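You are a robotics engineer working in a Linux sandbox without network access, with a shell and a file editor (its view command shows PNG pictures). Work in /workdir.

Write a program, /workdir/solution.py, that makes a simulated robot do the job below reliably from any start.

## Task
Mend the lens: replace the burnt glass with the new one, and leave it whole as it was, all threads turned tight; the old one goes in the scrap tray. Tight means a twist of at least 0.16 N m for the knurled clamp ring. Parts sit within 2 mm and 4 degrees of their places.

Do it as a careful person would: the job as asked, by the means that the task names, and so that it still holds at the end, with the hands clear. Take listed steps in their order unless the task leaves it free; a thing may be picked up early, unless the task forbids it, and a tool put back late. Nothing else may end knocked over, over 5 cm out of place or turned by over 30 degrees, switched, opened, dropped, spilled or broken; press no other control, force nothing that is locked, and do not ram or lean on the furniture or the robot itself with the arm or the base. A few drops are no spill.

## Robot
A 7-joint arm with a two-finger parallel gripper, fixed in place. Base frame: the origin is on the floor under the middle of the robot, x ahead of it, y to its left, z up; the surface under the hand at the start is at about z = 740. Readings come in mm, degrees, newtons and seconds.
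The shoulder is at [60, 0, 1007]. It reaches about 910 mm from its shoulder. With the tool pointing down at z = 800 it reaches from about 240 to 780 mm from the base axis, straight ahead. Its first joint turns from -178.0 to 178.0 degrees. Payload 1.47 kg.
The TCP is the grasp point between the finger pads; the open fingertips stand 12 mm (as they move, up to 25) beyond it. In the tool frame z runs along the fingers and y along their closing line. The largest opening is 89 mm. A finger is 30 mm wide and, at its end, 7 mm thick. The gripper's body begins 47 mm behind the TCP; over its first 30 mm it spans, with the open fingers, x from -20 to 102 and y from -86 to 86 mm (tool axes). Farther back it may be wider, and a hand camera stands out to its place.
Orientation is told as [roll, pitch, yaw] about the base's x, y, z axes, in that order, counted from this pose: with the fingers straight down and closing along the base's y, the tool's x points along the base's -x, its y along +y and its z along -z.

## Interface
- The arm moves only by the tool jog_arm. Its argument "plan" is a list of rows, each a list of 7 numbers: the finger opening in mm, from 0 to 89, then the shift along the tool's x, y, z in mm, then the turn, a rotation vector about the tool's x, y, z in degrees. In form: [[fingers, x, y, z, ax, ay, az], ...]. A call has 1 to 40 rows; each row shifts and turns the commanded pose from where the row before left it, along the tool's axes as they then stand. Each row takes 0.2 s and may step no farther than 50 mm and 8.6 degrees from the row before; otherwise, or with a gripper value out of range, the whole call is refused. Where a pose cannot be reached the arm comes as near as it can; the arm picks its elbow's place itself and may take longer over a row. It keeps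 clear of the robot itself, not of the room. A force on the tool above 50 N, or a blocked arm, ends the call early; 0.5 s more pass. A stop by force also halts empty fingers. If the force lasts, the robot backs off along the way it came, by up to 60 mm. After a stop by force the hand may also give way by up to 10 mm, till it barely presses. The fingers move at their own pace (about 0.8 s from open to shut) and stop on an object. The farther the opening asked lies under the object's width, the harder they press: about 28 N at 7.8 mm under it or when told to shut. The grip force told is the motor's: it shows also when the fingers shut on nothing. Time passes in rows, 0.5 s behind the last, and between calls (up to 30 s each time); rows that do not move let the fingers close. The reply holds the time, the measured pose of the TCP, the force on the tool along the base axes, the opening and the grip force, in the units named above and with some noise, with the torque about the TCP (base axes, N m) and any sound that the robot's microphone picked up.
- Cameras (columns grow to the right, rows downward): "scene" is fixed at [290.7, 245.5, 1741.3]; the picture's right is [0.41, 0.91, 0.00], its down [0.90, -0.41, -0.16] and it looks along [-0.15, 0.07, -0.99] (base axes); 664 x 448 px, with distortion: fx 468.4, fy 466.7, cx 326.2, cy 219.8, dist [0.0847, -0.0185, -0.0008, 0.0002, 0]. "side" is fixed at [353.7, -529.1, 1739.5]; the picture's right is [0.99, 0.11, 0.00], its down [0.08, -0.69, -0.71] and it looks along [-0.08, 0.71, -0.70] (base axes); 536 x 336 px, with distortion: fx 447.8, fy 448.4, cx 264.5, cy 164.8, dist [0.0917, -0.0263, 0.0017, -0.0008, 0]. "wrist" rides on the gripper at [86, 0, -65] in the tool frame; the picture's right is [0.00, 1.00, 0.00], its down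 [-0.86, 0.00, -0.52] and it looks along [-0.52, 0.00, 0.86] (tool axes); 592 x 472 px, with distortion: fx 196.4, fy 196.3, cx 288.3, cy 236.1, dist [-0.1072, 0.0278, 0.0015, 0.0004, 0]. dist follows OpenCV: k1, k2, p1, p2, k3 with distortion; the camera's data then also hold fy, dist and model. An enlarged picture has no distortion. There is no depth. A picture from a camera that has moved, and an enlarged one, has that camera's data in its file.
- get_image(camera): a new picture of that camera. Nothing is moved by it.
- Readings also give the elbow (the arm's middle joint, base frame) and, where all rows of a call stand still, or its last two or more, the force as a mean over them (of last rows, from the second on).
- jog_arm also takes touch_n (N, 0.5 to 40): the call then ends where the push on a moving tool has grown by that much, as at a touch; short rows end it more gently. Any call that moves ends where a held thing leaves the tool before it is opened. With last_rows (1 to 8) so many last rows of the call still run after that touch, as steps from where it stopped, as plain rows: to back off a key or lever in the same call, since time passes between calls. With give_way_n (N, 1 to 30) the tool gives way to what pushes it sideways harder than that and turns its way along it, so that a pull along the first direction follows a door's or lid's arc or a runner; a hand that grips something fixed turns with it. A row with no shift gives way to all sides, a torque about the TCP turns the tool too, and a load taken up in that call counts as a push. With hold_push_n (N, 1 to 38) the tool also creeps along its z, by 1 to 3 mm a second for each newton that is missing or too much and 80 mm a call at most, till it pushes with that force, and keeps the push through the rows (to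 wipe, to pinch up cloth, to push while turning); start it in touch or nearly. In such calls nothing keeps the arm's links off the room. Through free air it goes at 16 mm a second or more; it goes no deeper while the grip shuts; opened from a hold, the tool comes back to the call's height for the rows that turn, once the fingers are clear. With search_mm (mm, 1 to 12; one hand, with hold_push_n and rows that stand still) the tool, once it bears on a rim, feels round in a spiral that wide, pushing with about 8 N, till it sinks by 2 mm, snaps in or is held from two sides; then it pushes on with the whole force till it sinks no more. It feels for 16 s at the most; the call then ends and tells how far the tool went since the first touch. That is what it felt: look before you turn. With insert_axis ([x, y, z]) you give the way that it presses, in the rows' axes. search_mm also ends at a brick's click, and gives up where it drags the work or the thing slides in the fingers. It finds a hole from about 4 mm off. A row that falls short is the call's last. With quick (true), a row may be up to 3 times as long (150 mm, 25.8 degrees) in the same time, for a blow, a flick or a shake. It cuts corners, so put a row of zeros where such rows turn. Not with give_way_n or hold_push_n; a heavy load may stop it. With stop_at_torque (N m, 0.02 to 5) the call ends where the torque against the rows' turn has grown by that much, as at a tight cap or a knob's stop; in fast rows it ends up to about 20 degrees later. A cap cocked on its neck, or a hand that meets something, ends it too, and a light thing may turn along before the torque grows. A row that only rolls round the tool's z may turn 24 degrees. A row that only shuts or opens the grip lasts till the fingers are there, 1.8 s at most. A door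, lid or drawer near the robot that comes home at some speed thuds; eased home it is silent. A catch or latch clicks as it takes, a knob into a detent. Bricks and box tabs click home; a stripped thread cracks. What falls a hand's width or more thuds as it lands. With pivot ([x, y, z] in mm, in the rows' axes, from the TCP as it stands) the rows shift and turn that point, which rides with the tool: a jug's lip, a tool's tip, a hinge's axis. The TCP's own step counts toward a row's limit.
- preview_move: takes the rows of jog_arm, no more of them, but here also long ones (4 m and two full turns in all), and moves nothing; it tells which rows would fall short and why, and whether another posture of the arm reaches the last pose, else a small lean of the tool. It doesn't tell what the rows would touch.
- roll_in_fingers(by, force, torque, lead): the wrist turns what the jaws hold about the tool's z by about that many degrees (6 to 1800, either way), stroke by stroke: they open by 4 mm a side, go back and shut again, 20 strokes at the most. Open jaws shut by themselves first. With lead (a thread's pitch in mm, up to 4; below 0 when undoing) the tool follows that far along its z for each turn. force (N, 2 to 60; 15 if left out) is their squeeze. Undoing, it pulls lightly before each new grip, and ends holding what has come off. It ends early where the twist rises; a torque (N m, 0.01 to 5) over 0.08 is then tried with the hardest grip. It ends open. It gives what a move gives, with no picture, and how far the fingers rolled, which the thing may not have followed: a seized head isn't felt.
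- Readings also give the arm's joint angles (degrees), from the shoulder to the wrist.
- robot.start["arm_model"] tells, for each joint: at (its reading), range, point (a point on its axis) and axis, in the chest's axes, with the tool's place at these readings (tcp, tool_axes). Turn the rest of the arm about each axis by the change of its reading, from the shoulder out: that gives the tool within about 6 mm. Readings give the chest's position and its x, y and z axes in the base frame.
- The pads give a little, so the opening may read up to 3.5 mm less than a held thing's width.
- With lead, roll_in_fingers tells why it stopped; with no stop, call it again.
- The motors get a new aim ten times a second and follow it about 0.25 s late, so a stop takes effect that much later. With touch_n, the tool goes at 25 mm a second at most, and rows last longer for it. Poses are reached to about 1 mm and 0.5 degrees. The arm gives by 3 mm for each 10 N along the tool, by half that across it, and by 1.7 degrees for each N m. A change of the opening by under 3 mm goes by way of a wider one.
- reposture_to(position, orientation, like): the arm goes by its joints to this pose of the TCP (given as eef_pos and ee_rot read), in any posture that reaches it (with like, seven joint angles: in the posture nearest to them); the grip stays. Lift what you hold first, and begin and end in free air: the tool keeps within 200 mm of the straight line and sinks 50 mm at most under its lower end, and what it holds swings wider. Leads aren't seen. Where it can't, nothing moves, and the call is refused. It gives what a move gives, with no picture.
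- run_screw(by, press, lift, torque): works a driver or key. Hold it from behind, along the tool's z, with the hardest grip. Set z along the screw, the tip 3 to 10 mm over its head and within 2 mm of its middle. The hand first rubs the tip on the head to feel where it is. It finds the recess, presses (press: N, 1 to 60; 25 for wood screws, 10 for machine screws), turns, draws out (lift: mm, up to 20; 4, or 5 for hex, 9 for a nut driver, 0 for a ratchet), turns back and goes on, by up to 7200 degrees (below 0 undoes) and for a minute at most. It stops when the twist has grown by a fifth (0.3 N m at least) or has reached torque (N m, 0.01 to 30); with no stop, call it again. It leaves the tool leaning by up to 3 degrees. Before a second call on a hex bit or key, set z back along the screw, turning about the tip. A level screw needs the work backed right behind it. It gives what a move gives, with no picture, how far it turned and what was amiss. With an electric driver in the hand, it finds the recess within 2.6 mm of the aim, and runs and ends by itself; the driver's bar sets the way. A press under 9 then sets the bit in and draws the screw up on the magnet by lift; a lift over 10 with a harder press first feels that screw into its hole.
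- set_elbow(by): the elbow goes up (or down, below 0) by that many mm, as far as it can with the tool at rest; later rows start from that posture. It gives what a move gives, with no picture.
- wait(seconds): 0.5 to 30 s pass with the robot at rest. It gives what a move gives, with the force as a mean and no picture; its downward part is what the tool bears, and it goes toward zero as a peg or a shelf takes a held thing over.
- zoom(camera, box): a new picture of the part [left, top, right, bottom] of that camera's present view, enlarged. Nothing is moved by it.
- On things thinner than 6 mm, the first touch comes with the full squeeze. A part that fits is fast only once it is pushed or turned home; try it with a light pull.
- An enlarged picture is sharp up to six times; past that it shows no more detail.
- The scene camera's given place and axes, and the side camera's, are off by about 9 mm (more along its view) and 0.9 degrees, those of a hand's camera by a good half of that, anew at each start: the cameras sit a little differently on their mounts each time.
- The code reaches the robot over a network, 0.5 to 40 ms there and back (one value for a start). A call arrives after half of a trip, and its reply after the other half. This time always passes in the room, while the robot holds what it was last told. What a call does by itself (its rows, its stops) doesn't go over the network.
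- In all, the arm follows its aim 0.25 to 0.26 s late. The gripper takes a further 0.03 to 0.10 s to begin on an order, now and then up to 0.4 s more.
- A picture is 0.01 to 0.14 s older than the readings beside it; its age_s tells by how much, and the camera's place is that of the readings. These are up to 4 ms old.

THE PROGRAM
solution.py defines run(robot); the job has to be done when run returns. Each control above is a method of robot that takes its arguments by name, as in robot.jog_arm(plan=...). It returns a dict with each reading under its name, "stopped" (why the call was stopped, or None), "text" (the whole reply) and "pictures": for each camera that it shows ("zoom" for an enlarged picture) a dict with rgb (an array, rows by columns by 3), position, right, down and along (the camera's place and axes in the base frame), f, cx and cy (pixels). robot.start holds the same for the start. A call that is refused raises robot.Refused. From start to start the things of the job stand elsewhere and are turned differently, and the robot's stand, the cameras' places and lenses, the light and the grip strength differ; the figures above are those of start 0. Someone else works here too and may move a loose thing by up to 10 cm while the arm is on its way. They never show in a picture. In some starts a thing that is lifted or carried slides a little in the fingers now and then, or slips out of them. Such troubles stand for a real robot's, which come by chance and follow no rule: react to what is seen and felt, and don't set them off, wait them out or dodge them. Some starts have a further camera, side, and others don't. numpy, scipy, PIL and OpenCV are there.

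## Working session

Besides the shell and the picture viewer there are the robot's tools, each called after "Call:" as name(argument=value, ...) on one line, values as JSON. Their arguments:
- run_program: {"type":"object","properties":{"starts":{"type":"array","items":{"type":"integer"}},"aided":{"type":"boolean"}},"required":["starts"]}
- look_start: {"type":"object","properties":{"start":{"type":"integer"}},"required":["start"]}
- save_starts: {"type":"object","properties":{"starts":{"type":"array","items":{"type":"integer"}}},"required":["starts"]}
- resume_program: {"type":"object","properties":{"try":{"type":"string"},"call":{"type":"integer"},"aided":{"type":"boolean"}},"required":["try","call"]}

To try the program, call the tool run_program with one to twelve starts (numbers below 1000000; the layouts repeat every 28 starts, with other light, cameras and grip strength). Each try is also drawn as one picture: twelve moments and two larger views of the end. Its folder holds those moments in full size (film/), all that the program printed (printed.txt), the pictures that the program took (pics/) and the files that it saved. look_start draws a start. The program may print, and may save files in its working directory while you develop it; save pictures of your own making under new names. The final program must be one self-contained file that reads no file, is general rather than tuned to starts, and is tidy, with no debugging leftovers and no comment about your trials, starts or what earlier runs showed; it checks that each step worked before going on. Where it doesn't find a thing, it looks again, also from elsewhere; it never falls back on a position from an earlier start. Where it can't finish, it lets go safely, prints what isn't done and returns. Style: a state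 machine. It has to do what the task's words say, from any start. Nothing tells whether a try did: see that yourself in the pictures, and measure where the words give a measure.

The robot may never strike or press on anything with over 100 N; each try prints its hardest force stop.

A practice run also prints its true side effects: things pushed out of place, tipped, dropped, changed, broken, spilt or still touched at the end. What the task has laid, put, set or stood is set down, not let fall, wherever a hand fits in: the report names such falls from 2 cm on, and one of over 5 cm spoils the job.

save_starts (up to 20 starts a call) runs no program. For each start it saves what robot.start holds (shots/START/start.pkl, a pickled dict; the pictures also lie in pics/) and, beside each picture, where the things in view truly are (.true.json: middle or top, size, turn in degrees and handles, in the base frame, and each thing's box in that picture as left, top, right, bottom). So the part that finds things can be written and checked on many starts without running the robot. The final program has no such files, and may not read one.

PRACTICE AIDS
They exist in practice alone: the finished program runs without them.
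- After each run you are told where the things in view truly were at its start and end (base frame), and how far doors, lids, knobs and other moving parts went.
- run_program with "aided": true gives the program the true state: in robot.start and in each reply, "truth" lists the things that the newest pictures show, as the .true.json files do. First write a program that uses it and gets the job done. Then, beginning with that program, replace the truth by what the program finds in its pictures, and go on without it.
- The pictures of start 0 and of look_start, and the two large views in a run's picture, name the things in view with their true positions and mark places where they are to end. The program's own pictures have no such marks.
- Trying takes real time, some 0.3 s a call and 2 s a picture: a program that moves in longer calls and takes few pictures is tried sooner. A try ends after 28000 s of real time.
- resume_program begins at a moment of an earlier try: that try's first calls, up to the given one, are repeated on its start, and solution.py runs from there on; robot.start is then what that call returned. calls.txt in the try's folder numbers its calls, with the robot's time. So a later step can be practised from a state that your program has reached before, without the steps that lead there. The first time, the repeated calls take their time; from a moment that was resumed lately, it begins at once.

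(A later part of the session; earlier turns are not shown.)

```bash
cd /workdir/mine && for r in 013_start36 015_start65 015_start88; do echo == $r; grep -B5 -A3 'PRINT.*slipped' ../runs/$r/log.txt | grep -v 'FIT\|zoom\|get_im' | sed -e "s/jog_ {//" -e "s/'//g" | cut -c1-230; done
```

```text
== 013_start36
  184 touch_n: 7.0, rows: 9, g: 0.0, d: [0.2, 0.0, -8.0, 0.0, 0.0, 0.0]} t318.2 p[355.1, 255.5, 780.7] r[0.2, 1.3, -100.7] F[0.6, 1.4, -0.4] Mz-0.01 w59.4 g24.6 j7 -42.3 
      TRUTH knurled clamp ring [355.0, 257.0, 756.0] -> [355.0, 256.0, 764.0] tilt 0 yaw 145.0
STATE carry clamp ring LENS cpu 20
  185 rows: 19, g: 0.0, d: [99.4, 87.5, -102.1, 1.4, -0.7, -105.0]} t320.2 p[357.8, 298.9, 816.7] r[0.5, 1.0, -72.1] F[-1.3, 1.4, 0.6] Mz-0.02 w0.0 g17.9 j7 -65.3 stopped in row 8: the held thing left the tool; the commanded pose 
      TRUTH knurled clamp ring [355.0, 256.0, 764.0] -> [333.0, 258.0, 756.0] tilt 0 yaw 144.0
PRINT The clamp ring slipped out of the fingers.
STATE search clamp ring LENS cpu 20
  186 rows: 2, g: 89.0, d: [0.0, 0.0, 0.0, 0.0, 0.0, 0.0]} t321.9 p[357.3, 297.0, 816.0] r[0.3, 0.9, -72.2] F[0.06, 0.02, 0.16] Mz0.0 w88.9 g0.1 j7 -65.2 
  187 rows: 7, g: 89.0, d: [1.5, 0.5, -94.2, 0.0, -0.0, -0.0]} t323.8 p[356.5, 298.0, 909.4] r[0.4, 1.0, -72.2] F[-0.7, -0.5, -0.3] Mz-0.01 w88.9 g0.0 j7 -62.6 
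== 015_start65
  94 rows: 4, g: 0.0, d: [-0.0, 0.0, -5.2, 0.0, 0.0, 0.0]} t198.0 p[294.5, 476.6, 861.6] r[0.0, 0.0, 14.0] F[0.03, 0.03, -0.26] Mz-0.01 w45.5 g27.7 j7 -125.4 
      TRUTH green thrust ring [294.0, 476.0, 832.0] -> [294.0, 477.0, 837.0] tilt 0 yaw -45.0
  96 rows: 15, g: 0.0, d: [46.3, -142.1, 47.3, -0.0, 0.0, 0.0]} t202.9 p[286.7, 373.9, 821.1] r[-0.2, 0.2, 13.9] F[1.4, 0.5, -0.7] Mz-0.01 w0.2 g22.2 j7 -132.6 stopped in row 11: the held thing left the tool; the commanded pose is
      TRUTH green thrust ring [294.0, 477.0, 837.0] -> [256.0, 325.0, 747.0] tilt 180 yaw -11.0
PRINT The thrust ring slipped out of the fingers.
STATE search thrust ring ASIDE cpu 16
  97 rows: 2, g: 89.0, d: [0.0, 0.0, 0.0, 0.0, 0.0, 0.0]} t204.6 p[286.3, 374.4, 821.8] r[-0.1, 0.1, 14.0] F[0.06, 0.14, -0.07] Mz-0.01 w89.1 g0.1 j7 -132.5 
  98 rows: 6, g: 89.0, d: [0.2, -0.2, -88.1, 0.0, -0.0, 0.0]} t206.3 p[286.6, 375.7, 908.1] r[-0.1, 0.2, 14.0] F[0.1, -0.9, 0.0] Mz0.06 w89.1 g0.0 j7 -135.6 
--
    BENCH (plate, ([294.0, 477.0], 43.5)) (card, ([400.0, 637.0], 48.0)) (tray, ([524.0, 289.0], 150.0)) (pad, ([186.0, 597.0], 18.0))
    HOLD [-0.07  0.14 15.79] [-0.002 -0.006 -1.   ] target [143.5 467.2 754.9]
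STATE set_down thrust ring ASIDE cpu 39
  225 rows: 1, g: 0.0, d: [-2.2, -3.5, 0.0, -0.1, -0.0, 0.0]} t397.4 p[141.9, 467.2, 812.0] r[-0.5, 0.0, -90.4] F[1.3, 0.7, 0.2] Mz-0.02 w44.8 g0.1 j7 -0.8 
      TRUTH green thrust ring [147.0, 470.0, 794.0] -> [130.0, 480.0, 764.0] tilt 103 yaw 27.0
PRINT The thrust ring slipped out of the fingers.
STATE search thrust ring ASIDE cpu 39
  226 rows: 2, g: 89.0, d: [0.0, 0.0, 0.0, 0.0, 0.0, 0.0]} t398.9 p[141.8, 467.5, 811.0] r[-0.5, 0.0, -90.4] F[-0.04, 0.01, -0.04] Mz0.01 w88.8 g0.1 j7 -0.7 
      TRUTH green thrust ring [130.0, 480.0, 764.0] -> [107.0, 502.0, 747.0] tilt 0 yaw 102.0
== 015_start88
  86 rows: 4, g: 0.0, d: [0.0, -0.0, -7.2, -0.0, -0.0, -0.0]} t196.9 p[258.0, 441.9, 863.1] r[-0.3, 0.0, 15.7] F[-0.09, 0.18, -0.12] Mz0.05 w45.7 g27.1 j7 -128.2 
      TRUTH green thrust ring [258.0, 442.0, 830.0] -> [257.0, 442.0, 837.0] tilt 0 yaw -45.0
  88 rows: 15, g: 0.0, d: [107.6, -52.3, 48.4, 0.0, -0.0, -0.0]} t203.1 p[169.6, 362.4, 816.7] r[-0.3, 0.0, 15.7] F[-0.46, -0.37, -0.1] Mz0.01 w0.0 g20.6 j7 -122.6 stopped in row 15: the held thing left the tool; the commanded pos
      TRUTH green thrust ring [257.0, 442.0, 837.0] -> [186.0, 388.0, 747.0] tilt 0 yaw -38.0
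PRINT The thrust ring slipped out of the fingers.
STATE search thrust ring ASIDE cpu 17
  89 rows: 2, g: 89.0, d: [0.0, 0.0, 0.0, 0.0, 0.0, 0.0]} t205.2 p[169.6, 362.4, 816.7] r[-0.3, 0.0, 15.7] F[-0.19, -0.12, 0.14] Mz0.01 w88.9 g0.0 j7 -122.6 
  90 rows: 7, g: 89.0, d: [0.0, -0.5, -93.4, -0.0, -0.0, -0.0]} t207.1 p[169.8, 361.4, 909.4] r[-0.3, 0.0, 15.7] F[-0.2, -0.2, -1.0] Mz0.01 w88.9 g0.0 j7 -125.2 
```

```bash
cd /workdir/mine && wc -l p*.py && cat p1.py
```

```text
  140 p1.py
  329 p2.py
  438 p3.py
  615 p4.py
 1522 total
"""Replaces the burnt cover glass of the scan lens.

The hand camera is first calibrated on the lens itself. Every part is then found by fitting
its rims to enlarged pictures: where it lies, how it sits in the fingers and how it ends up.
Lengths are in mm, angles in degrees, forces in N and torques in N m, all in the base frame.
"""
from collections import Counter
from contextlib import suppress
from dataclasses import dataclass
from enum import Enum, auto
from functools import lru_cache
from itertools import chain, product

import cv2
import numpy as np
from scipy.ndimage import maximum_filter1d
from scipy.optimize import least_squares
from scipy.spatial.transform import Rotation

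UP = np.array([0.0, 0.0, 1.0])
NOMINAL_BENCH = 740.0


@dataclass(frozen=True)
class Part:
    """A round part. Its own origin is the middle of its top face, and z runs up its axis."""
    name: str
    radius: float
    height: float
    seat: float      # height of its top over the bench when the lens is whole
    sunk: float      # how far it has to rise from there to be clear of the lens
    bite: float      # how far the fingertips reach down its side
    waist: float     # how far down the middle of its outer wall lies
    walls: tuple     # its body, as tubes: (inner radius, outer radius, low z, high z)
    rims: tuple      # its round edges: (radius, z, weight as seen from above, and from below)

    @property
    def is_glass(self):
        """A glass is the same either way up."""
        return self.walls == CELL_WALLS


PANE_DEPTH = 6.0
CELL_WALLS = ((19.5, 23.0, -15.0, 0.0),)
CELL_RIMS = ((23.0, -0.5, 1, 0.3), (19.5, -0.5, 1, 0.3), (23.0, -14.5, 0.3, 1), (19.5, -14.5, 0.3, 1))
NEW_GLASS = Part("new glass", 23.0, 15.0, 81.0, 5.0, 8.5, 7.5, CELL_WALLS, CELL_RIMS)
OLD_GLASS = Part("burnt glass", 23.0, 15.0, 81.0, 5.0, 8.5, 7.5, CELL_WALLS, CELL_RIMS)
THRUST_RING = Part("thrust ring", 23.0, 15.0, 91.0, 5.0, 8.0, 5.0,
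                   ((16.0, 23.0, -10.0, 0.0), (16.0, 19.0, -15.0, -10.0)),
                   ((23.1, -0.6, 1, 1), (16.1, -0.6, 1, 1), (23.2, -9.5, 1, 1), (16.1, -14.5, 1, 1),
                    (19.0, -14.5, 0.5, 1)))
CLAMP_RING = Part("clamp ring", 30.0, 32.0, 95.0, 28.0, 21.0, 16.0,
                  ((17.5, 30.0, -4.0, 0.0), (27.0, 30.0, -32.0, -4.0)),
                  ((29.9, -0.5, 1, 0.5), (17.9, -0.5, 1, 1), (30.2, -31.5, 0.3, 0), (29.7, -31.5, 0, 1),
                   (26.5, -31.5, 0.3, 1)))


def unit(v):
    return v / np.linalg.norm(v, axis=-1, keepdims=True)


def heading(angle):
    return np.array([np.cos(np.radians(angle)), np.sin(np.radians(angle)), 0.0])


def turn(rotvec):
    return Rotation.from_rotvec(rotvec, degrees=True).as_matrix()


def angle_between(a, b):
    return np.degrees(np.arccos(np.clip(a @ b, -1.0, 1.0)))


def angle_about(a, b, axis):
    """The turn about an axis from one vector to another, both at right angles to it."""
    return np.degrees(np.arctan2(np.cross(a, b) @ axis, a @ b))


def across(axis):
    """Two unit vectors at right angles to an axis and to each other."""
    first = unit(np.cross(axis, np.eye(3)[np.argmin(np.abs(axis))]))
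    return first, np.cross(axis, first)


def spokes(axis, count):
    """Unit vectors evenly spread round an axis."""
    first, second = across(axis)
    theta = np.linspace(0, 2 * np.pi, count, endpoint=False)[:, None]
    return np.cos(theta) * first + np.sin(theta) * second


def swing(a, b):
    """The shortest turn that takes one unit vector to another."""
    normal = np.cross(a, b)
    size = np.linalg.norm(normal)
    return turn(angle_between(a, b) * (normal / size if size > 1e-9 else across(a)[0]))


# ---------------------------------------------------------------------------- pictures

class Picture:
    """A picture and its camera. mount: the camera's shift and turn from its given pose."""

    def __init__(self, data, mount=np.zeros(6)):
        self.rgb = np.asarray(data["rgb"], np.float32)
        self.size = np.array(self.rgb.shape[1::-1])
        self.focal = np.array([data["f"], data.get("fy") or data["f"]], float)
        self.middle = np.array([data["cx"], data["cy"]], float)
        self.distortion = data.get("dist")
        self.given_place = np.array(data["position"], float)
        self.given_axes = np.array([data["right"], data["down"], data["along"]], float).T
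        self.remount(mount)

    def remount(self, mount):
        self.place = self.given_place + self.given_axes @ mount[:3]
        self.axes = self.given_axes @ turn(mount[3:])

    def project(self, points):
        ray = (points - self.place) @ self.axes
        flat = ray[..., :2] / np.maximum(ray[..., 2:], 1e-3)
        if self.distortion is not None:
            k1, k2, p1, p2, k3 = self.distortion
            x, y = np.moveaxis(np.clip(flat, -2.5, 2.5), -1, 0)
            r2 = x * x + y * y
            gain = 1 + r2 * (k1 + r2 * (k2 + r2 * k3))
            flat = np.stack([x * gain + 2 * p1 * x * y + p2 * (r2 + 2 * x * x),
                             y * gain + p1 * (r2 + 2 * y * y) + 2 * p2 * x * y], -1)
        return flat * self.focal + self.middle

    def shows(self, pixels, margin=1.0):
        return ((pixels >= margin) & (pixels <= self.size - 1 - margin)).all(-1)

    def pixels_per_mm(self, point):
        return self.focal[0] / ((point - self.place) @ self.axes[:, 2])


def sample(image, pixels):
    pixels = pixels.astype(np.float32)
    return cv2.remap(image, pixels[..., 0], pixels[..., 1], cv2.INTER_LINEAR,
                     borderMode=cv2.BORDER_REPLICATE)
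```

```bash
cd /workdir/mine && cat p2.py
```

```text
# ---------------------------------------------------------------------------- colours from above

def log_colours(rgb):
    """Redness, yellowness and brightness, as logarithms, so that a colour cast only shifts them."""
    logs = np.log(rgb + 4.0)
    return np.stack([logs[..., 0] - logs[..., 1], logs[..., 1] - logs[..., 2], logs[..., 1]], -1)


def bench_colour(picture):
    """The colour of the wooden bench in a wide picture."""
    colours = log_colours(picture.rgb[::3, ::3]).reshape(-1, 3)
    red, yellow, bright = colours.T
    warm = colours[(red > 0.08) & (red < 0.5) & (yellow > 0.22) & (yellow < 0.8) & (bright > 3.8)]
    if len(warm) < 50:
        return np.array([0.25, 0.42, 4.75])
    return np.median(warm[warm[:, 1] >= np.percentile(warm[:, 1], 40)], axis=0)


class TopView:
    """A picture redrawn as seen from straight above on a level plane, sorted by colour."""

    def __init__(self, picture, middle, half, z, step=2.0, wood=None, hidden=None):
        self.step, self.z = step, z
        ticks = np.arange(-half, half + step / 2, step)
        x, y = np.meshgrid(middle[0] + ticks, middle[1] + ticks)
        self.points = np.stack([x, y, np.full_like(x, z)], -1)
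        pixels = picture.project(self.points)
        self.seen = picture.shows(pixels) & ((self.points - picture.place) @ picture.axes[:, 2] > 20)
        if hidden is not None:
            self.seen &= sample(hidden, pixels) == 0
        wood = bench_colour(picture) if wood is None else wood
        red, yellow, self.bright = np.moveaxis(log_colours(sample(picture.rgb, pixels)) - wood, -1, 0)
        self.greyness = np.clip(-(0.2 * red + 0.32 * yellow) / 0.142, 0, 1) * (np.abs(red + 0.1) < 0.3)
        self.wood = self.seen & (np.abs(red) < 0.1) & (np.abs(yellow) < 0.15)
        self.grey = self.seen & (self.greyness > 0.55)
        self.red = self.seen & (red > 0.45)
        self.green = self.seen & (red < -0.6)
        self.greenish = self.seen & (red < -0.4)
        self.dark = self.seen & (self.bright < -0.45) & (red < 0.3)

    def ring_mean(self, values, inner, outer):
        """At every place, the mean of the values between two radii round it."""
        reach = int(np.ceil(outer / self.step))
        radius = np.hypot(*np.mgrid[-reach:reach + 1, -reach:reach + 1]) * self.step
        kernel = ((radius >= inner) & (radius <= outer)).astype(np.float32)
        return cv2.filter2D(values.astype(np.float32), -1, kernel / kernel.sum(),
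                            borderType=cv2.BORDER_CONSTANT)

    def peaks(self, score, least, count=4, apart=25.0):
        """The places of the best scores, as (score, point), the best first."""
        score, found = score.copy(), []
        while len(found) < count and score.max() >= least:
            index = np.unravel_index(score.argmax(), score.shape)
            found.append((float(score[index]), self.points[index]))
            score[np.linalg.norm(self.points - self.points[index], axis=-1) < apart] = -np.inf
        return found

    def best_rectangle(self, inside, outside, size, near, reach, border=10.0):
        """The rectangle of that size, near a point, which best has `inside` within and `outside` round it.

        Gives its score (2 at best), its middle and the heading of its first side.
        """
        half = np.array(size) / 2
        cells, spare = int((np.linalg.norm(half) + border) / self.step) + 1, int(reach / self.step)
        dy, dx = np.mgrid[-cells:cells + 1, -cells:cells + 1] * self.step
        middle = tuple((near - self.points[0, 0])[:2] / self.step)
        patches = [cv2.getRectSubPix(values.astype(np.float32), (2 * (cells + spare) + 1,) * 2, middle)
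                   for values in (inside, outside)]
        best = (-np.inf, None, None)
        for angle in np.arange(0, 90 if size[0] == size[1] else 180, 1.5):
            cos, sin, _ = heading(angle)
            beyond = np.maximum(np.abs(dx * cos + dy * sin) - half[0], np.abs(dy * cos - dx * sin) - half[1])
            within = np.clip(0.5 - beyond / self.step, 0, 1)
            score = sum(cv2.matchTemplate(patch, (zone / zone.sum()).astype(np.float32), cv2.TM_CCORR)
                        for patch, zone in zip(patches, (within, (1 - within) * (beyond <= border))))
            row, column = np.unravel_index(score.argmax(), score.shape)
            if score[row, column] > best[0]:
                shift = (np.array([column, row]) - spare) * self.step
                best = (float(score[row, column]), np.append(near[:2] + shift, self.z), angle)
        return best


def spot_lens(picture, bench):
    """Places that look like the lens's top: a black ring round green and the amber of burnt glass."""
    z = bench + CLAMP_RING.seat
    along = picture.axes[:, 2]
    if along[2] > -0.2:
        return []
    view = TopView(picture, picture.place + along * (z - picture.place[2]) / along[2], 600, z, step=1.5)
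    amber = view.seen & (view.greyness < 0.45) & ~view.greenish & ~view.red & (view.bright > -0.7)
    score = (view.ring_mean(view.dark, 20, 28) ** 2
             * np.minimum(view.ring_mean(amber, 0, 15) / 0.25, 1)
             * np.minimum(0.3 + view.ring_mean(view.greenish, 0, 19) / 0.15, 1))
    return view.peaks(score, 0.3)


# ---------------------------------------------------------------------------- fitting rims

LEAST_SUPPORT = 0.42    # the share of a part's outline that must lie on edges where the part is expected
SURE_SUPPORT = 0.58     # and where it is not
CLEAR_SUPPORT = 0.75    # the share above which nothing else need be tried


@dataclass
class Pose:
    """Where a part is: the middle of its top face and its axis, with how well pictures bear it out."""
    centre: np.ndarray
    axis: np.ndarray
    support: float = 0.0

    @property
    def tilt(self):
        return angle_between(self.axis, UP)


def middle_of(part, pose):
    return pose.centre - part.height / 2 * pose.axis


def half_height(part, axis):
    return part.radius * np.hypot(axis[0], axis[1]) + part.height / 2 * abs(axis[2])


def foot_of(part, pose):
    """The point under a part's middle that is level with its lowest edge."""
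    return middle_of(part, pose) - half_height(part, pose.axis) * UP


def resting(part, foot, axis):
    """The pose of a part with that foot and axis."""
    return Pose(foot + half_height(part, axis) * UP + part.height / 2 * axis, axis)


def ways_to_lie(part, foot):
    """Sets of poses that a part may have come to rest in: upright, upside down, leaning and on its side."""
    def tilted(tilt, count):
        return [resting(part, foot, turn(tilt * spoke) @ UP) for spoke in spokes(UP, count)]

    ups = (1,) if part.is_glass else (1, -1)
    flat = [[resting(part, foot + lift * UP, up * UP) for lift in (0, 7)] + tilted(90 - 75 * up, 8) for up in ups]
    leaning = [tilted(90 - 55 * up, 10) + tilted(90 - 30 * up, 14) for up in ups]
    return flat + [tilted(90, 24)] + leaning


def is_edge_on(part, pose, eye):
    """Whether a part is seen so nearly from its side that any straight edge would pass for its rims."""
    return abs(unit(eye - middle_of(part, pose)) @ pose.axis) < 0.3


def outline(part, pose, eye, count=60):
    """The part's edges that an eye sees: offsets from its centre, tangents and weights."""
    frame = np.stack([*across(pose.axis), pose.axis], 1)
    eye = (eye - pose.centre) @ frame
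    theta = np.linspace(0, 2 * np.pi, count, endpoint=False)
    cos, sin, zero = np.cos(theta), np.sin(theta), np.zeros(count)
    points = [np.stack([r * cos, r * sin, zero + z], 1) for r, z, _, _ in part.rims]
    tangents = [np.stack([-sin, cos, zero], 1)] * len(part.rims)
    weights = [zero + (above if eye[2] > -part.height / 2 else below) for _, _, above, below in part.rims]
    off_axis = np.hypot(eye[0], eye[1])
    for _, outer, low, high in part.walls:
        if off_axis > 2 * outer:
            z = np.arange(low + 1.5, high - 1, 2.5)
            for side in (-1, 1):
                angle = np.arctan2(eye[1], eye[0]) + side * np.arccos(outer / off_axis)
                points.append(np.stack([0 * z + outer * np.cos(angle), 0 * z + outer * np.sin(angle), z], 1))
                tangents.append(np.tile(UP, (len(z), 1)))
                weights.append(0 * z + 0.3)
    points, tangents, weights = map(np.concatenate, (points, tangents, weights))
    rays = points[:, None] + unit(eye - points)[:, None] * np.arange(1.5, 66, 1.5)[:, None]
    radius, z = np.hypot(rays[..., 0], rays[..., 1]), rays[..., 2]
    free = weights > 0
    for inner, outer, low, high in part.walls:
        free &= ~((radius > inner + 0.3) & (radius < outer - 0.3) & (z > low + 0.2) & (z < high - 0.4)).any(1)
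    return points[free] @ frame.T, tangents[free] @ frame.T, weights[free]


def image_normals(picture, points, tangents):
    pixels = picture.project(points)
    along = picture.project(points + 0.1 * tangents) - pixels
    return pixels, unit(along + 1e-9)[:, ::-1] * [1, -1]


def contrast_image(picture, scale, blur):
    """The picture with its dark tones lifted, so that edges count alike in light and shade."""
    image = np.sqrt(picture.rgb + 4.0) * 16
    if scale < 1:
        image = cv2.resize(image, None, fx=scale, fy=scale, interpolation=cv2.INTER_AREA)
    return cv2.GaussianBlur(image, (0, 0), blur)


def slide_match(picture, part, guesses, reach):
    """Slides each guessed pose, level if it is seen from above, to where its outline best meets edges."""
    scale = min(1.0, 1.4 / picture.pixels_per_mm(guesses[0].centre))
    image = contrast_image(picture, scale, 0.8)
    gx, gy = (cv2.Sobel(image, -1, *order, ksize=3) / 8 for order in ((1, 0), (0, 1)))
    strength = np.array([np.linalg.norm(gx * np.cos(a) + gy * np.sin(a), axis=2)
                         for a in np.arange(8) * np.pi / 8])
    strength = np.maximum(strength - 0.6 * np.roll(strength, 4, axis=0), 0)
    strength = strength / (strength + 8.0)
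    span = int(reach * scale * picture.pixels_per_mm(guesses[0].centre)) + 1
    pad = 2 * span + 1
    strength = np.pad(strength, ((0, 0), (pad, pad), (pad, pad)))
    results = []
    for guess in guesses:
        offsets, tangents, weights = outline(part, guess, picture.place, 48)
        pixels, normals = image_normals(picture, guess.centre + offsets, tangents)
        corners = np.round((pixels + 0.5) * scale - 0.5).astype(int) + pad - span
        corners = np.clip(corners, 0, np.array(strength.shape[:0:-1]) - pad)
        channels = np.round(np.arctan2(normals[:, 1], normals[:, 0]) * 8 / np.pi).astype(int) % 8
        total = np.zeros((pad, pad), np.float32)
        for (x, y), channel, weight in zip(corners, channels, weights):
            total += weight * strength[channel, y:y + pad, x:x + pad]
        row, column = np.unravel_index(total.argmax(), total.shape)
        pixel = picture.project(guess.centre) + (np.array([column, row]) - span) / scale
        ray = picture.axes @ np.append((pixel - picture.middle) / picture.focal, 1)
        plane = UP if unit(ray)[2] < -0.45 else unit(ray)
        centre = picture.place + ray * ((guess.centre - picture.place) @ plane) / (ray @ plane)
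        results.append(Pose(centre, guess.axis, total.max() / weights.sum()))
    return sorted(results, key=lambda pose: -pose.support)


class Edges:
    """The edges of a picture nearest to a part's outline, within `reach` mm of it."""

    def __init__(self, picture, image, part, pose, reach):
        offsets, tangents, weights = outline(part, pose, picture.place)
        pixels, normals = image_normals(picture, pose.centre + offsets, tangents)
        self.picture, self.offsets, self.normals = picture, offsets, normals
        self.scale = picture.pixels_per_mm(pose.centre)
        steps = np.arange(-1, 1.001, 0.5 / max(reach * self.scale, 1.5))
        shifts = (np.arange(len(steps) + 4) - (len(steps) + 3) / 2) * 0.5
        colours = sample(image, pixels[:, None] + shifts[:, None] * normals[:, None])
        slope = np.linalg.norm(colours[:, 2:] - colours[:, :-2], axis=2)
        shifts, rows = shifts[1:-1], np.arange(len(pixels))
        crest = (slope[:, 1:-1] >= slope[:, :-2]) & (slope[:, 1:-1] >= slope[:, 2:])
        k = (slope[:, 1:-1] * crest * (1 - 0.4 * (shifts[1:-1] / shifts[-1]) ** 2)).argmax(1) + 1
        before, peak, after = slope[rows, k - 1], slope[rows, k], slope[rows, k + 1]
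        shift = shifts[k] + np.clip(0.25 * (before - after) / np.minimum(before - 2 * peak + after, -1e-6), -0.5, 0.5)
        self.pixels = pixels + shift[:, None] * normals
        clear = np.clip((peak - 2.0) / 8.0, 0, 1) * crest[rows, k - 1] * picture.shows(pixels, 3)
        self.weights = weights * clear
        self.support = (self.weights * (np.abs(shift) < max(0.35 * self.scale, 0.8))).sum() / weights.sum()

    def misses(self, centre, rotation=np.eye(3)):
        """How far, in mm, the outline at that pose lies from the edges."""
        gap = self.picture.project(centre + self.offsets @ rotation.T) - self.pixels
        return (gap * self.normals).sum(1) / self.scale * self.weights


def refine(picture, part, pose, level):
    """The pose, near the given one, whose outline lies on the picture's edges. level: its axis stays as it is."""
    image = contrast_image(picture, 1, 0.9)
    for reach in (1.5, 1.0, 0.7, 0.5):
        edges = Edges(picture, image, part, pose, reach)
        hinges = np.array(across(pose.axis)) * (not level)

        def misses(x):
            return np.append(edges.misses(pose.centre + x[:3], turn(x[3:] @ hinges)), 0.02 * x)

        x = least_squares(misses, np.zeros(5), loss="cauchy", f_scale=0.25 * reach, max_nfev=12).x
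        pose = Pose(pose.centre + x[:3], turn(x[3:] @ hinges) @ pose.axis)
    pose.support = Edges(picture, image, part, pose, 0.6).support
    return pose


def fit_part(picture, part, guesses, reach, level=False):
    """The best pose of a part in an enlarged picture, from guesses that are up to `reach` mm off."""
    def is_telling(pose):
        return reach <= 10 or not is_edge_on(part, pose, picture.place)

    guesses = list(filter(is_telling, guesses)) or guesses[:1]
    matches = [slide_match(picture, part, [match], 3)[0] for match in slide_match(picture, part, guesses, reach)[:3]]
    poses = [refine(picture, part, match, level) for match in matches]
    best = max(poses, key=lambda pose: pose.support)
    if 0.4 < best.support < CLEAR_SUPPORT:   # it may have caught the wrong one of two rims that lie close together
        poses += [refine(picture, part, Pose(best.centre + side * shift, best.axis), level)
                  for shift in (picture.axes * [2, 2, 4]).T for side in (-1, 1)]
    for pose in poses:
        pose.support *= is_telling(pose)
    return max(poses, key=lambda pose: pose.support)


def face_colours(picture, part, pose, radii, depth=0.0):
    """The colours, as log_colours gives them, along circles on the end of a part that faces the camera."""
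    middle = middle_of(part, pose)
    facing = pose.axis * np.sign((picture.place - middle) @ pose.axis)
    points = middle + (part.height / 2 - depth) * facing + np.multiply.outer(radii, spokes(facing, 36))
    return log_colours(sample(picture.rgb, picture.project(points))).reshape(-1, 3)


def looks_like(part, picture, pose, unknown):
    """Whether the thing at that pose has the colours of the part. unknown: it might be the other glass."""
    inner, outer, _, _ = part.walls[0 if (picture.place - pose.centre) @ pose.axis > 0 else -1]
    rim = np.median(face_colours(picture, part, pose, (inner + outer) / 2 + np.array([-0.5, 0.5])), axis=0)
    if part is THRUST_RING:
        return rim[0] < -0.3
    if part is CLAMP_RING:
        return abs(rim[0]) < 0.3 and rim[2] < 4.8
    red, yellow, _ = (face_colours(picture, part, pose, [7, 9, 11], PANE_DEPTH) - rim).T
    amber = np.percentile(red * (yellow > 0.15) * (red < 0.45), 65)
    right_pane = amber > 0.13 if part is OLD_GLASS else amber < 0.16
    return abs(rim[0]) < 0.3 and rim[2] > 4.3 and (right_pane or not unknown)


def solve_mount(pictures, poses, top):
    """The hand camera's error on its mount, and the lens's top, from views of the clamp ring.

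    poses: the ring as fitted in each picture alone. top: the height of the ring, as it was felt.
    """
    images = [contrast_image(picture, 1, 0.9) for picture in pictures]
    x = np.concatenate([np.zeros(6), np.mean([pose.centre for pose in poses], axis=0)])
    for reach in (0.7, 1.0, 0.7):
        edges = [Edges(picture, image, CLAMP_RING, pose, reach)
                 for picture, image, pose in zip(pictures, images, poses)]

        def misses(x):
            for picture in pictures:
                picture.remount(x[:6])
            return np.concatenate([e.misses(x[6:]) for e in edges] + [x[:3] / 10, x[3:6] / 0.8, 10 * (x[8:] - top)])

        x = least_squares(misses, x).x
        x = least_squares(misses, x, loss="soft_l1", f_scale=0.15).x
        misses(x)
        poses = [Pose(x[6:], UP)] * len(pictures)
    support = np.mean([Edges(picture, image, CLAMP_RING, poses[0], 0.6).support
                       for picture, image in zip(pictures, images)])
    return x[:6], Pose(x[6:], UP, support)
```

```bash
cd /workdir/mine && cat p3.py
```

```text
# ---------------------------------------------------------------------------- the arm

POINTING_DOWN = np.diag([-1.0, 1.0, -1.0])
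CAMERA_PLACE = np.array([86.3, 0.0, -65.4])
CAMERA_AXES = np.array([[0, 1, 0], [-0.856, 0, -0.517], [-0.517, 0, 0.856]]).T
WIDEST = 89.0
YAW_RANGE = (-330.0, -25.0)   # the hand's yaw that the last joint allows, from the arm's own heading


def tip_length(opening):
    """How far the fingertips stand beyond the TCP."""
    return np.interp(opening, [0, 30, 46, 60, 70, 89], [24.5, 25.3, 23.8, 21.4, 18.9, 12.5])


@lru_cache(maxsize=None)
def hand_blocks(opening):
    """The hand as blocks of points in the tool frame: fingers, links, body, wrist and camera."""
    gap, tip = opening / 2, tip_length(opening)
    fingers = [((-15, gap, tip - 14), (15, gap + 7.5, tip), 4),
               ((-15, gap, tip - 38), (15, gap + 14, tip - 14), 7),
               ((-19, gap - 3, -47), (19, gap + 28, tip - 38), 10),
               ((-20, gap - 10, -100), (20, gap / 2 + 64, -47), 14)]
    mirrored = [((low[0], -high[1], low[2]), (high[0], -low[1], high[2]), step) for low, high, step in fingers]
    body = [((-40, -62, -190), (40, 62, -68), 25), ((-75, -75, -320), (75, 75, -190), 45),
            ((60, -20, -110), (104, 20, -47), 15)]
    return [np.stack(np.meshgrid(*(np.linspace(a, b, int((b - a) / step) + 2) for a, b in zip(low, high))),
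                     -1).reshape(-1, 3) for low, high, step in fingers + mirrored + body]


def part_points(part, pose):
    """Points all over a part's outside."""
    return np.concatenate([pose.centre + z * pose.axis + r * spokes(pose.axis, 24)
                           for inner, outer, low, high in part.walls for r in (inner, outer) for z in (low, high)])


def hand_axes(yaw, lean=np.eye(3)):
    return turn(yaw * UP) @ lean @ POINTING_DOWN


def grip_pose(part, pose, yaw, angle, bite):
    """The tool pose that holds a part across its width, with the hand at that angle from the part's top.

    The pads meet the part's axis where they stay clear of the bench, both now and when it is set down.
    """
    closing = heading(yaw + 90)
    closing = unit(closing - (closing @ pose.axis) * pose.axis + 1e-9)
    axes = np.stack([np.cross(pose.axis, closing), closing, -pose.axis], 1) @ turn([0, angle, 0])
    depth, aside, back = (np.interp(abs(angle), (0, 30, 90, 120, 150, 180), values) for values in (
        (bite, bite - 1, part.waist, 4.2, 7, 3.5), (0, -6, 0, 15, 6, 0), (0, 0, 10, 3.5, 0, 0)))
    on_pad = np.array([np.sign(angle) * aside, 0, tip_length(2 * part.radius) - back])
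    return pose.centre - depth * pose.axis - axes @ on_pad, axes


class Halt(Exception):
    """The job cannot go on."""


class Blocked(Exception):
    """The arm was stopped on its way."""


class Dropped(Exception):
    """The part in hand has left the fingers."""


class Arm:
    """Moves the hand in the base frame and takes its pictures."""

    def __init__(self, robot):
        self.robot = robot
        model = robot.start["arm_model"]
        joints, tcp = np.array(model["point"]), np.array(model["tcp"])
        self.shoulder = np.array(robot.start["chest position"]) + joints[1]
        self.span = np.linalg.norm(joints[3] - joints[1]) + np.linalg.norm(joints[5] - joints[3])
        self.wrist_back = abs((joints[5] - tcp) @ model["axis"][6])
        self.wrist_aside = np.sqrt(np.sum((joints[5] - tcp) ** 2) - self.wrist_back ** 2)
        self.camera = robot.start["pictures"]["wrist"]
        self.mount = np.zeros(6)
        self.opening = WIDEST
        self.held = None     # the part in the fingers
        self.hold = None     # its pose in the tool frame
        self.read(robot.start)

    def read(self, reply):
        self.reply = reply
        self.place = np.array(reply["eef_pos"], float)
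        self.axes = Rotation.from_euler("xyz", reply["ee_rot"], degrees=True).as_matrix() @ POINTING_DOWN
        self.force = np.array(reply.get("mean force", reply["contact_force"]), float)
        return reply

    def bearing(self, place):
        return np.degrees(np.arctan2(place[1] - self.shoulder[1], place[0] - self.shoulder[0]))

    def split(self, place, axes, near=-180.0):
        """A tool orientation as a yaw, on the turn nearest `near` from the arm's heading, and a lean."""
        level = swing(-axes[:, 2], UP) @ axes
        yaw = np.degrees(np.arctan2(-level[1, 0], -level[0, 0]))
        yaw += 360 * np.round((self.bearing(place) + near - yaw) / 360)
        return yaw, turn(-yaw * UP) @ axes @ POINTING_DOWN

    @property
    def yaw(self):
        joints = self.reply["joint angles"]
        return self.split(self.place, self.axes, -180 - joints[6] - joints[4] * np.cos(np.radians(joints[5])))[0]

    def yaws(self, place, step=15.0):
        """The yaws that the hand can take at a place, the nearest to its present one first."""
        low, high = self.bearing(place) + np.array(YAW_RANGE)
        yaws = self.yaw + step * np.arange(-int(360 / step), int(360 / step) + 1)
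        return sorted(yaws[(yaws >= low) & (yaws <= high)], key=lambda yaw: abs(yaw - self.yaw))

    def can_lean(self, place, axes, most):
        """Whether the hand leans by no more than that, and where it leans far, not towards the robot."""
        lean = angle_between(-axes[:, 2], UP)
        yaw = self.split(place, axes)[0] - self.bearing(place)
        outward = angle_between(unit(axes[:2, 2] + 1e-9), heading(self.bearing(place))[:2])
        return YAW_RANGE[0] - 5 < yaw < YAW_RANGE[1] + 5 and lean < most and (lean < 42 or outward < 110)

    def reaches(self, place, axes):
        """Whether the joints allow a leaning hand to come down to a pose from above."""
        if angle_between(-axes[:, 2], UP) < 20:
            return True
        way = self.line(place + 60 * UP, axes, stride=150, sweep=30) + [(place, axes)]
        return "every row is in reach" in self.robot.preview_move(plan=self.plan(self.rows(way)))["text"]

    def spare_reach(self, place, axes):
        """By how much the arm is longer than a tool pose needs."""
        along = axes[:, 2]
        inward = self.shoulder - (place - self.wrist_back * along)
        aside = unit(inward - (inward @ along) * along)
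        return self.span - 4 - np.linalg.norm(inward - self.wrist_aside * aside)

    def line(self, place, axes, stride=30.0, sweep=8.0):
        """The tool poses on the way to one, never turning through the wrist's stop.

        The hand turns and travels upright, since the wrist may flip over if it does so while it leans.
        """
        corners = [(self.place, self.yaw, self.split(self.place, self.axes)[1]), (place, *self.split(place, axes))]
        if abs(corners[1][1] - self.yaw) > 15 or np.linalg.norm((place - self.place)[:2]) > 90:
            corners[1:1] = [(point, yaw, np.eye(3)) for point, yaw, lean in corners if lean[2, 2] < 0.98]
        poses = []
        for (place0, yaw0, lean0), (place1, yaw1, lean1) in zip(corners, corners[1:]):
            tilt = Rotation.from_matrix(lean0.T @ lean1).as_rotvec(degrees=True)
            count = int(max(np.linalg.norm(place1 - place0) / stride,
                            (abs(yaw1 - yaw0) + np.linalg.norm(tilt)) / sweep)) + 1
            poses += [(place0 + s * (place1 - place0), hand_axes(yaw0 + s * (yaw1 - yaw0), lean0 @ turn(s * tilt)))
                      for s in np.arange(1, count + 1) / count]
        return poses

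    def rows(self, poses):
        """The shifts and turns that take the tool through those poses."""
        return [np.append(axes.T @ (next_place - place), Rotation.from_matrix(axes.T @ next_axes).as_rotvec(degrees=True))
                for (place, axes), (next_place, next_axes) in zip([(self.place, self.axes)] + poses, poses)]

    def plan(self, rows):
        return [[float(self.opening), *map(float, row)] for row in rows]

    def jog(self, rows, **options):
        """Runs rows of shift and turn at the present opening. Gives the reason if they were stopped."""
        for first in range(0, len(rows), 40):
            stopped = self.read(self.robot.jog_arm(plan=self.plan(rows[first:first + 40]), **options))["stopped"]
            if self.held is not None and not self.grips(self.held):
                self.held = None
                raise Dropped()
            if stopped:
                return stopped
        return None

    def follow(self, poses, rest=0, **options):
        return self.jog(self.rows(poses) + [np.zeros(6)] * rest, **options)

    def is_at(self, place, axes):
        return np.linalg.norm(self.place - place) < 8 and angle_between(self.axes[:, 2], axes[:, 2]) < 5

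    def untangle(self):
        """Lifts the hand and takes the arm back, by its joints, to the posture that it began in."""
        start = self.robot.start
        self.move(np.append(self.place[:2], start["eef_pos"][2]))
        self.read(self.robot.reposture_to(position=start["eef_pos"], orientation=start["ee_rot"],
                                          like=start["joint angles"]))

    def move(self, place, axes=None, stride=30.0, **options):
        return self.follow(self.line(place, self.axes if axes is None else axes, stride), **options)

    def settle(self, place, axes, within=0.5, tries=6):
        """Moves to a pose and corrects until what lies between the fingertips is that near to its aim."""
        for attempt in range(tries):
            miss = self.place - place + 18 * (self.axes[:, 2] - axes[:, 2])
            if (np.linalg.norm(miss[:2]) < within and abs(miss[2]) < 0.3 + within
                    and angle_between(self.axes[:, 0], axes[:, 0]) < 1):
                break
            self.move(place, axes, stride=10)
            within += 0.02 * attempt

    def feel(self, shift, force=3.0, stride=1.0):
        """Moves by a shift until the hand meets something. Tells whether it did."""
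        count = int(np.linalg.norm(shift) / stride) + 1
        return self.jog([np.append(self.axes.T @ shift / count, np.zeros(3))] * count, touch_n=force) is not None

    def set_opening(self, opening):
        self.held = None
        if opening != self.opening:
            self.opening = opening
            self.jog([np.zeros(6)] * 2)

    def grips(self, part):
        return -4 < self.reply["grip_width"] - 2 * part.radius < 3 and self.reply["grip_force"] > 5

    def close_on(self, part, pose):
        """Shuts the fingers on a part at that pose. Tells whether they hold it."""
        self.opening = 0.0
        self.jog([np.zeros(6)] * 4)
        if self.grips(part):
            self.held = part
            self.note_hold(pose)
        return self.held is not None

    def note_hold(self, pose):
        self.hold = Pose(self.axes.T @ (pose.centre - self.place), self.axes.T @ pose.axis)

    def held_pose(self):
        return Pose(self.place + self.axes @ self.hold.centre, self.axes @ self.hold.axis)

    def pose_to_hold_at(self, centre, yaw, axis=UP):
        """The tool pose that has the part in hand at that centre and axis."""
        axes = swing(hand_axes(yaw) @ self.hold.axis, axis) @ hand_axes(yaw)
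        return centre - axes @ self.hold.centre, axes

    def load_points(self, place, axes):
        return part_points(self.held, Pose(place + axes @ self.hold.centre, axes @ self.hold.axis))

    def anchored(self, data):
        """A hand camera picture, placed by the TCP reading so that both tell of the same frame."""
        axes = np.array([data["right"], data["down"], data["along"]]).T
        return Picture({**data, "position": self.place + axes @ CAMERA_AXES.T @ CAMERA_PLACE}, self.mount)

    def wide(self):
        """A whole picture from the hand, and the mask of what the hand and its load cover in it."""
        picture = self.anchored(self.robot.get_image(camera="wrist")["pictures"]["wrist"])
        blocks = [self.place + block @ self.axes.T for block in hand_blocks(round(self.reply["grip_width"]))[:-1]]
        if self.held is not None:
            blocks.append(self.load_points(self.place, self.axes))
        mask = np.zeros(picture.rgb.shape[:2], np.uint8)
        for block in blocks:
            ahead = block[(block - picture.place) @ picture.axes[:, 2] > 10]
            if len(ahead) > 2:
                cv2.fillConvexPoly(mask, cv2.convexHull(picture.project(ahead).astype(np.int32)), 255)
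        return picture, cv2.dilate(mask, np.ones((9, 9), np.uint8))

    def zoom(self, point, radius):
        """An enlarged picture of what lies within a radius of a point."""
        right, down, along = (self.axes @ CAMERA_AXES).T
        view = self.anchored({**self.camera, "right": right, "down": down, "along": along})
        half = view.size / view.size[1] * max(radius * view.pixels_per_mm(point), view.size[1] / 12)
        half = np.minimum(half, view.size / 2)
        middle = np.clip(view.project(point), half, view.size - half)
        box = [int(value) for value in (*(middle - half), *(middle + half))]
        return self.anchored(self.robot.zoom(camera="wrist", box=box)["pictures"]["zoom"])


# ---------------------------------------------------------------------------- the bench

PLATE_SIZE, PLATE_TOP = (110.0, 110.0), 8.0
PAD_SIZE, PAD_TOP = (80.0, 80.0), 8.0
TRAY_SIZE, TRAY_TOP, TRAY_FLOOR = (130.0, 100.0), 25.0, 4.0
CARD_LENGTH, CARD_TOP, CARD_DEPTH, CARD_LEAN = 420.0, 265.0, 195.0, 26.0
BARREL = ((46.0, 22.0), (38.0, 56.0), (33.0, 63.0), (27.0, 71.0))   # radius and top of each step
COLLAR_TOP = BARREL[-1][1]
MAP_HALF = 480.0


@dataclass
class Rectangle:
    middle: np.ndarray
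    angle: float
    size: tuple

    def local(self, points):
        return (points - self.middle) @ np.stack([heading(self.angle), heading(self.angle + 90)], 1)

    def outside(self, points):
        """How far points lie outside of it, seen from above; below zero within."""
        return (np.abs(self.local(points)) - np.array(self.size) / 2).max(-1)


class Bench:
    """What is known to stand on the bench."""

    def __init__(self, top):
        self.z = top[2] - CLAMP_RING.seat
        self.lens = np.array([top[0], top[1], self.z])
        self.plate = self.card = self.tray = self.pad = None
        self.parts = {part: self.seat(part) for part in (OLD_GLASS, THRUST_RING, CLAMP_RING)}
        self.grid = self.bare = None
        self.blocked = []    # places that looked bare but were not

    def seat(self, part):
        return Pose(self.lens + part.seat * UP, UP)

    def grounded(self, part, pose, eye):
        """A pose that all but rests squarely on the bench, slid along the line of sight until it does."""
        axis = min((UP, -UP, unit(pose.axis * [1, 1, 0] + 1e-9)), key=lambda axis: angle_between(axis, pose.axis))
        middle = middle_of(part, pose)
        rise = middle[2] - half_height(part, axis) - self.z
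        in_tray = self.tray is not None and self.tray.outside(middle) < 0
        if abs(rise) > 4.5 or angle_between(axis, pose.axis) > 3 or in_tray:
            return pose
        middle = middle - rise * (middle - eye) / (middle - eye)[2]
        return Pose(middle + part.height / 2 * axis, axis)

    def view(self, picture, hidden=None, height=0.0):
        return TopView(picture, self.lens, MAP_HALF, self.z + height, hidden=hidden)

    def update(self, picture, hidden):
        """Adds what a wide picture shows of the bare bench and of the large things on it."""
        view = self.view(picture, hidden)
        self.grid = view.points
        self.bare = view.wood if self.bare is None else np.where(view.seen, view.wood, self.bare)
        self.card = self.card or self.spot_card(view)
        view = self.view(picture, hidden, PLATE_TOP)
        if self.plate is None:
            score, _, angle = view.best_rectangle(view.grey, view.wood, PLATE_SIZE, self.lens, 0)
            self.plate = Rectangle(self.lens, angle, PLATE_SIZE) if score > 1.1 else None
        rubber = view.dark & view.grey
        likeness = view.ring_mean(rubber, 0, 38) * view.ring_mean(view.wood, 58, 66)
        likeness *= self.before_card(view.points) & (np.linalg.norm(view.points - self.lens, axis=-1) > 70)
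        for _, near in view.peaks(likeness, 0.3, count=2, apart=60):
            score, middle, angle = view.best_rectangle(rubber, view.wood, PAD_SIZE, near, 16)
            if score > 1.5:
                self.pad = Rectangle(middle, angle, PAD_SIZE)
                break
        self.update_tray(picture, hidden)

    def update_tray(self, picture, hidden):
        """Looks for the tray: it stands where the picture is red at the height of both its foot and its rim."""
        foot, rim = (self.view(picture, hidden, height) for height in (1, TRAY_TOP - 1))
        red = foot.red & rim.red
        other = (foot.seen & ~foot.red) | (rim.seen & ~rim.red)
        unknown = 0.5 * ~(red | other)
        for _, near in rim.peaks(rim.ring_mean(red, 0, 60), 0.3, count=1):
            score, middle, angle = rim.best_rectangle(red + unknown, other + unknown, TRAY_SIZE, near, 30)
            if score > 1.55:
                self.tray = Rectangle(middle, angle, TRAY_SIZE)

    def spot_card(self, view):
        """The instruction card's ground plan, from the line where its white foot meets the wood."""
        paper = (view.grey & (view.bright > 0)).astype(np.float32)
        wood = view.wood.astype(np.float32)
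        along, behind = np.meshgrid(np.arange(-380, 381, 4.0), np.arange(40, 190, 2.0))
        origin = (self.lens - view.points[0, 0])[:2]
        best = (0.5, None)
        for angle in np.arange(0, 360, 1.5):
            cos, sin, _ = heading(angle)
            offsets = np.stack([behind * cos - along * sin, behind * sin + along * cos], -1)
            cells = (origin + offsets) / view.step
            foot = sample(paper, cells)[3:] * sample(wood, cells)[:-3]
            score = cv2.blur(foot, (int(CARD_LENGTH / 4), 1), borderType=cv2.BORDER_CONSTANT)
            score = score[:-1] + score[1:]
            row, column = np.unravel_index(score.argmax(), score.shape)
            if score[row, column] > best[0]:
                middle = self.lens + np.append(offsets[row + 2, column], 0) + CARD_DEPTH / 2 * heading(angle)
                best = (score[row, column], Rectangle(middle, angle, (CARD_DEPTH, CARD_LENGTH)))
        return best[1]

    def before_card(self, points):
        """Which points are neither under the card nor in the strip where it shows in pictures."""
        if self.card is None:
            return np.ones(points.shape[:-1], bool)
        behind, aside = np.moveaxis(self.card.local(points), -1, 0)
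        behind = behind + CARD_DEPTH / 2
        return (behind < 0) | (np.abs(aside) > CARD_LENGTH / 2 + 0.5 * behind)

    def clearance(self, points, skip=()):
        """The distance of each point from the nearest thing on the bench but the parts to skip."""
        z = points[:, 2] - self.z
        gaps = [z]
        from_lens = np.linalg.norm((points - self.lens)[:, :2], axis=1)
        gaps += [np.maximum(from_lens - radius, z - top) for radius, top in BARREL]
        if self.plate is not None:
            screws = np.linalg.norm(np.abs(self.plate.local(points)) - 44, axis=1) - 5.5
            gaps += [np.maximum(self.plate.outside(points), z - PLATE_TOP), np.maximum(screws, z - PLATE_TOP - 6)]
        if self.pad is not None:
            gaps.append(np.maximum(self.pad.outside(points), z - PAD_TOP))
        if self.tray is not None:
            outside = self.tray.outside(points)
            gaps += [np.maximum(np.abs(outside + 2) - 5, z - TRAY_TOP), np.maximum(outside, z - TRAY_FLOOR)]
        if self.card is not None:
            behind = self.card.local(points)[:, 0] + CARD_DEPTH / 2
            slope = np.array([np.sin(np.radians(CARD_LEAN)), -np.cos(np.radians(CARD_LEAN))])
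            gaps.append(np.max([z * slope[0] + behind * slope[1], self.card.outside(points), z - CARD_TOP], axis=0) - 4)
        for part, pose in self.parts.items():
            if part not in skip:
                along = (points - pose.centre) @ pose.axis
                aside = np.linalg.norm(points - pose.centre - along[:, None] * pose.axis, axis=1)
                gaps.append(np.maximum(aside - part.radius, np.abs(along + part.height / 2) - part.height / 2))
        return np.min(gaps, axis=0)

    def bare_spots(self, part):
        """Places to set a part down: roomy, far from the bench's edge and near the lens. The best first."""
        bare = cv2.morphologyEx(self.bare.astype(np.uint8), cv2.MORPH_CLOSE, np.ones((3, 3), np.uint8))
        bare = cv2.morphologyEx(bare, cv2.MORPH_OPEN, np.ones((5, 5), np.uint8))
        room = 2.0 * cv2.distanceTransform(bare, cv2.DIST_L2, 5)[::5, ::5]
        points = self.grid[::5, ::5]
        for thing in (self.tray, self.pad, self.card):
            if thing is not None:
                room = np.minimum(room, thing.outside(points))
        for other, pose in self.parts.items():
            if other is not part:
                room = np.minimum(room, np.linalg.norm((points - pose.centre)[..., :2], axis=-1) - other.radius - 15)
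        for point in self.blocked:
            room = np.minimum(room, np.linalg.norm((points - point)[..., :2], axis=-1))
        score = np.minimum(room, 75) - 0.2 * np.linalg.norm(points - self.lens, axis=-1)
        roomy = (room > part.radius + 12) & self.before_card(points)
        spots = []
        for point in points[roomy][np.argsort(-score[roomy])]:
            if all(np.linalg.norm(point - spot) > 19 for spot in spots):
                spots.append(point)
        return spots

    def spot_part(self, part, picture, hidden=None):
        """Places on the bench where a wide picture shows something like that part."""
        view = self.view(picture, hidden, part.height + 2)
        if part is THRUST_RING:
            score = 2 * view.ring_mean(view.green, 0, 24)
        elif part is CLAMP_RING:
            score = view.ring_mean(view.dark, 0, 30) - view.ring_mean(view.dark, 45, 52)
            if self.pad is not None:
                score[self.pad.outside(view.points) < -15] *= 0.5
        else:
            rim = view.seen * view.greyness * np.clip(view.bright + 0.6, 0, 0.8) / 0.8
            flat = view.ring_mean(rim, 19, 23.5) - 0.6 * (view.ring_mean(rim, 10, 16) + view.ring_mean(rim, 27, 32))
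            on_side = view.ring_mean(view.grey, 0, 22) - 3 * view.ring_mean(~view.wood, 42, 50)
            score = np.maximum(2.5 * flat, on_side)
        steep = unit(picture.place - view.points)[..., 2] > 0.45
        score *= steep & self.before_card(view.points) & (view.ring_mean(view.wood, 30, 90) > 0.1)
        return [np.append(point[:2], self.z) for _, point in view.peaks(score, 0.3, apart=40)]
```

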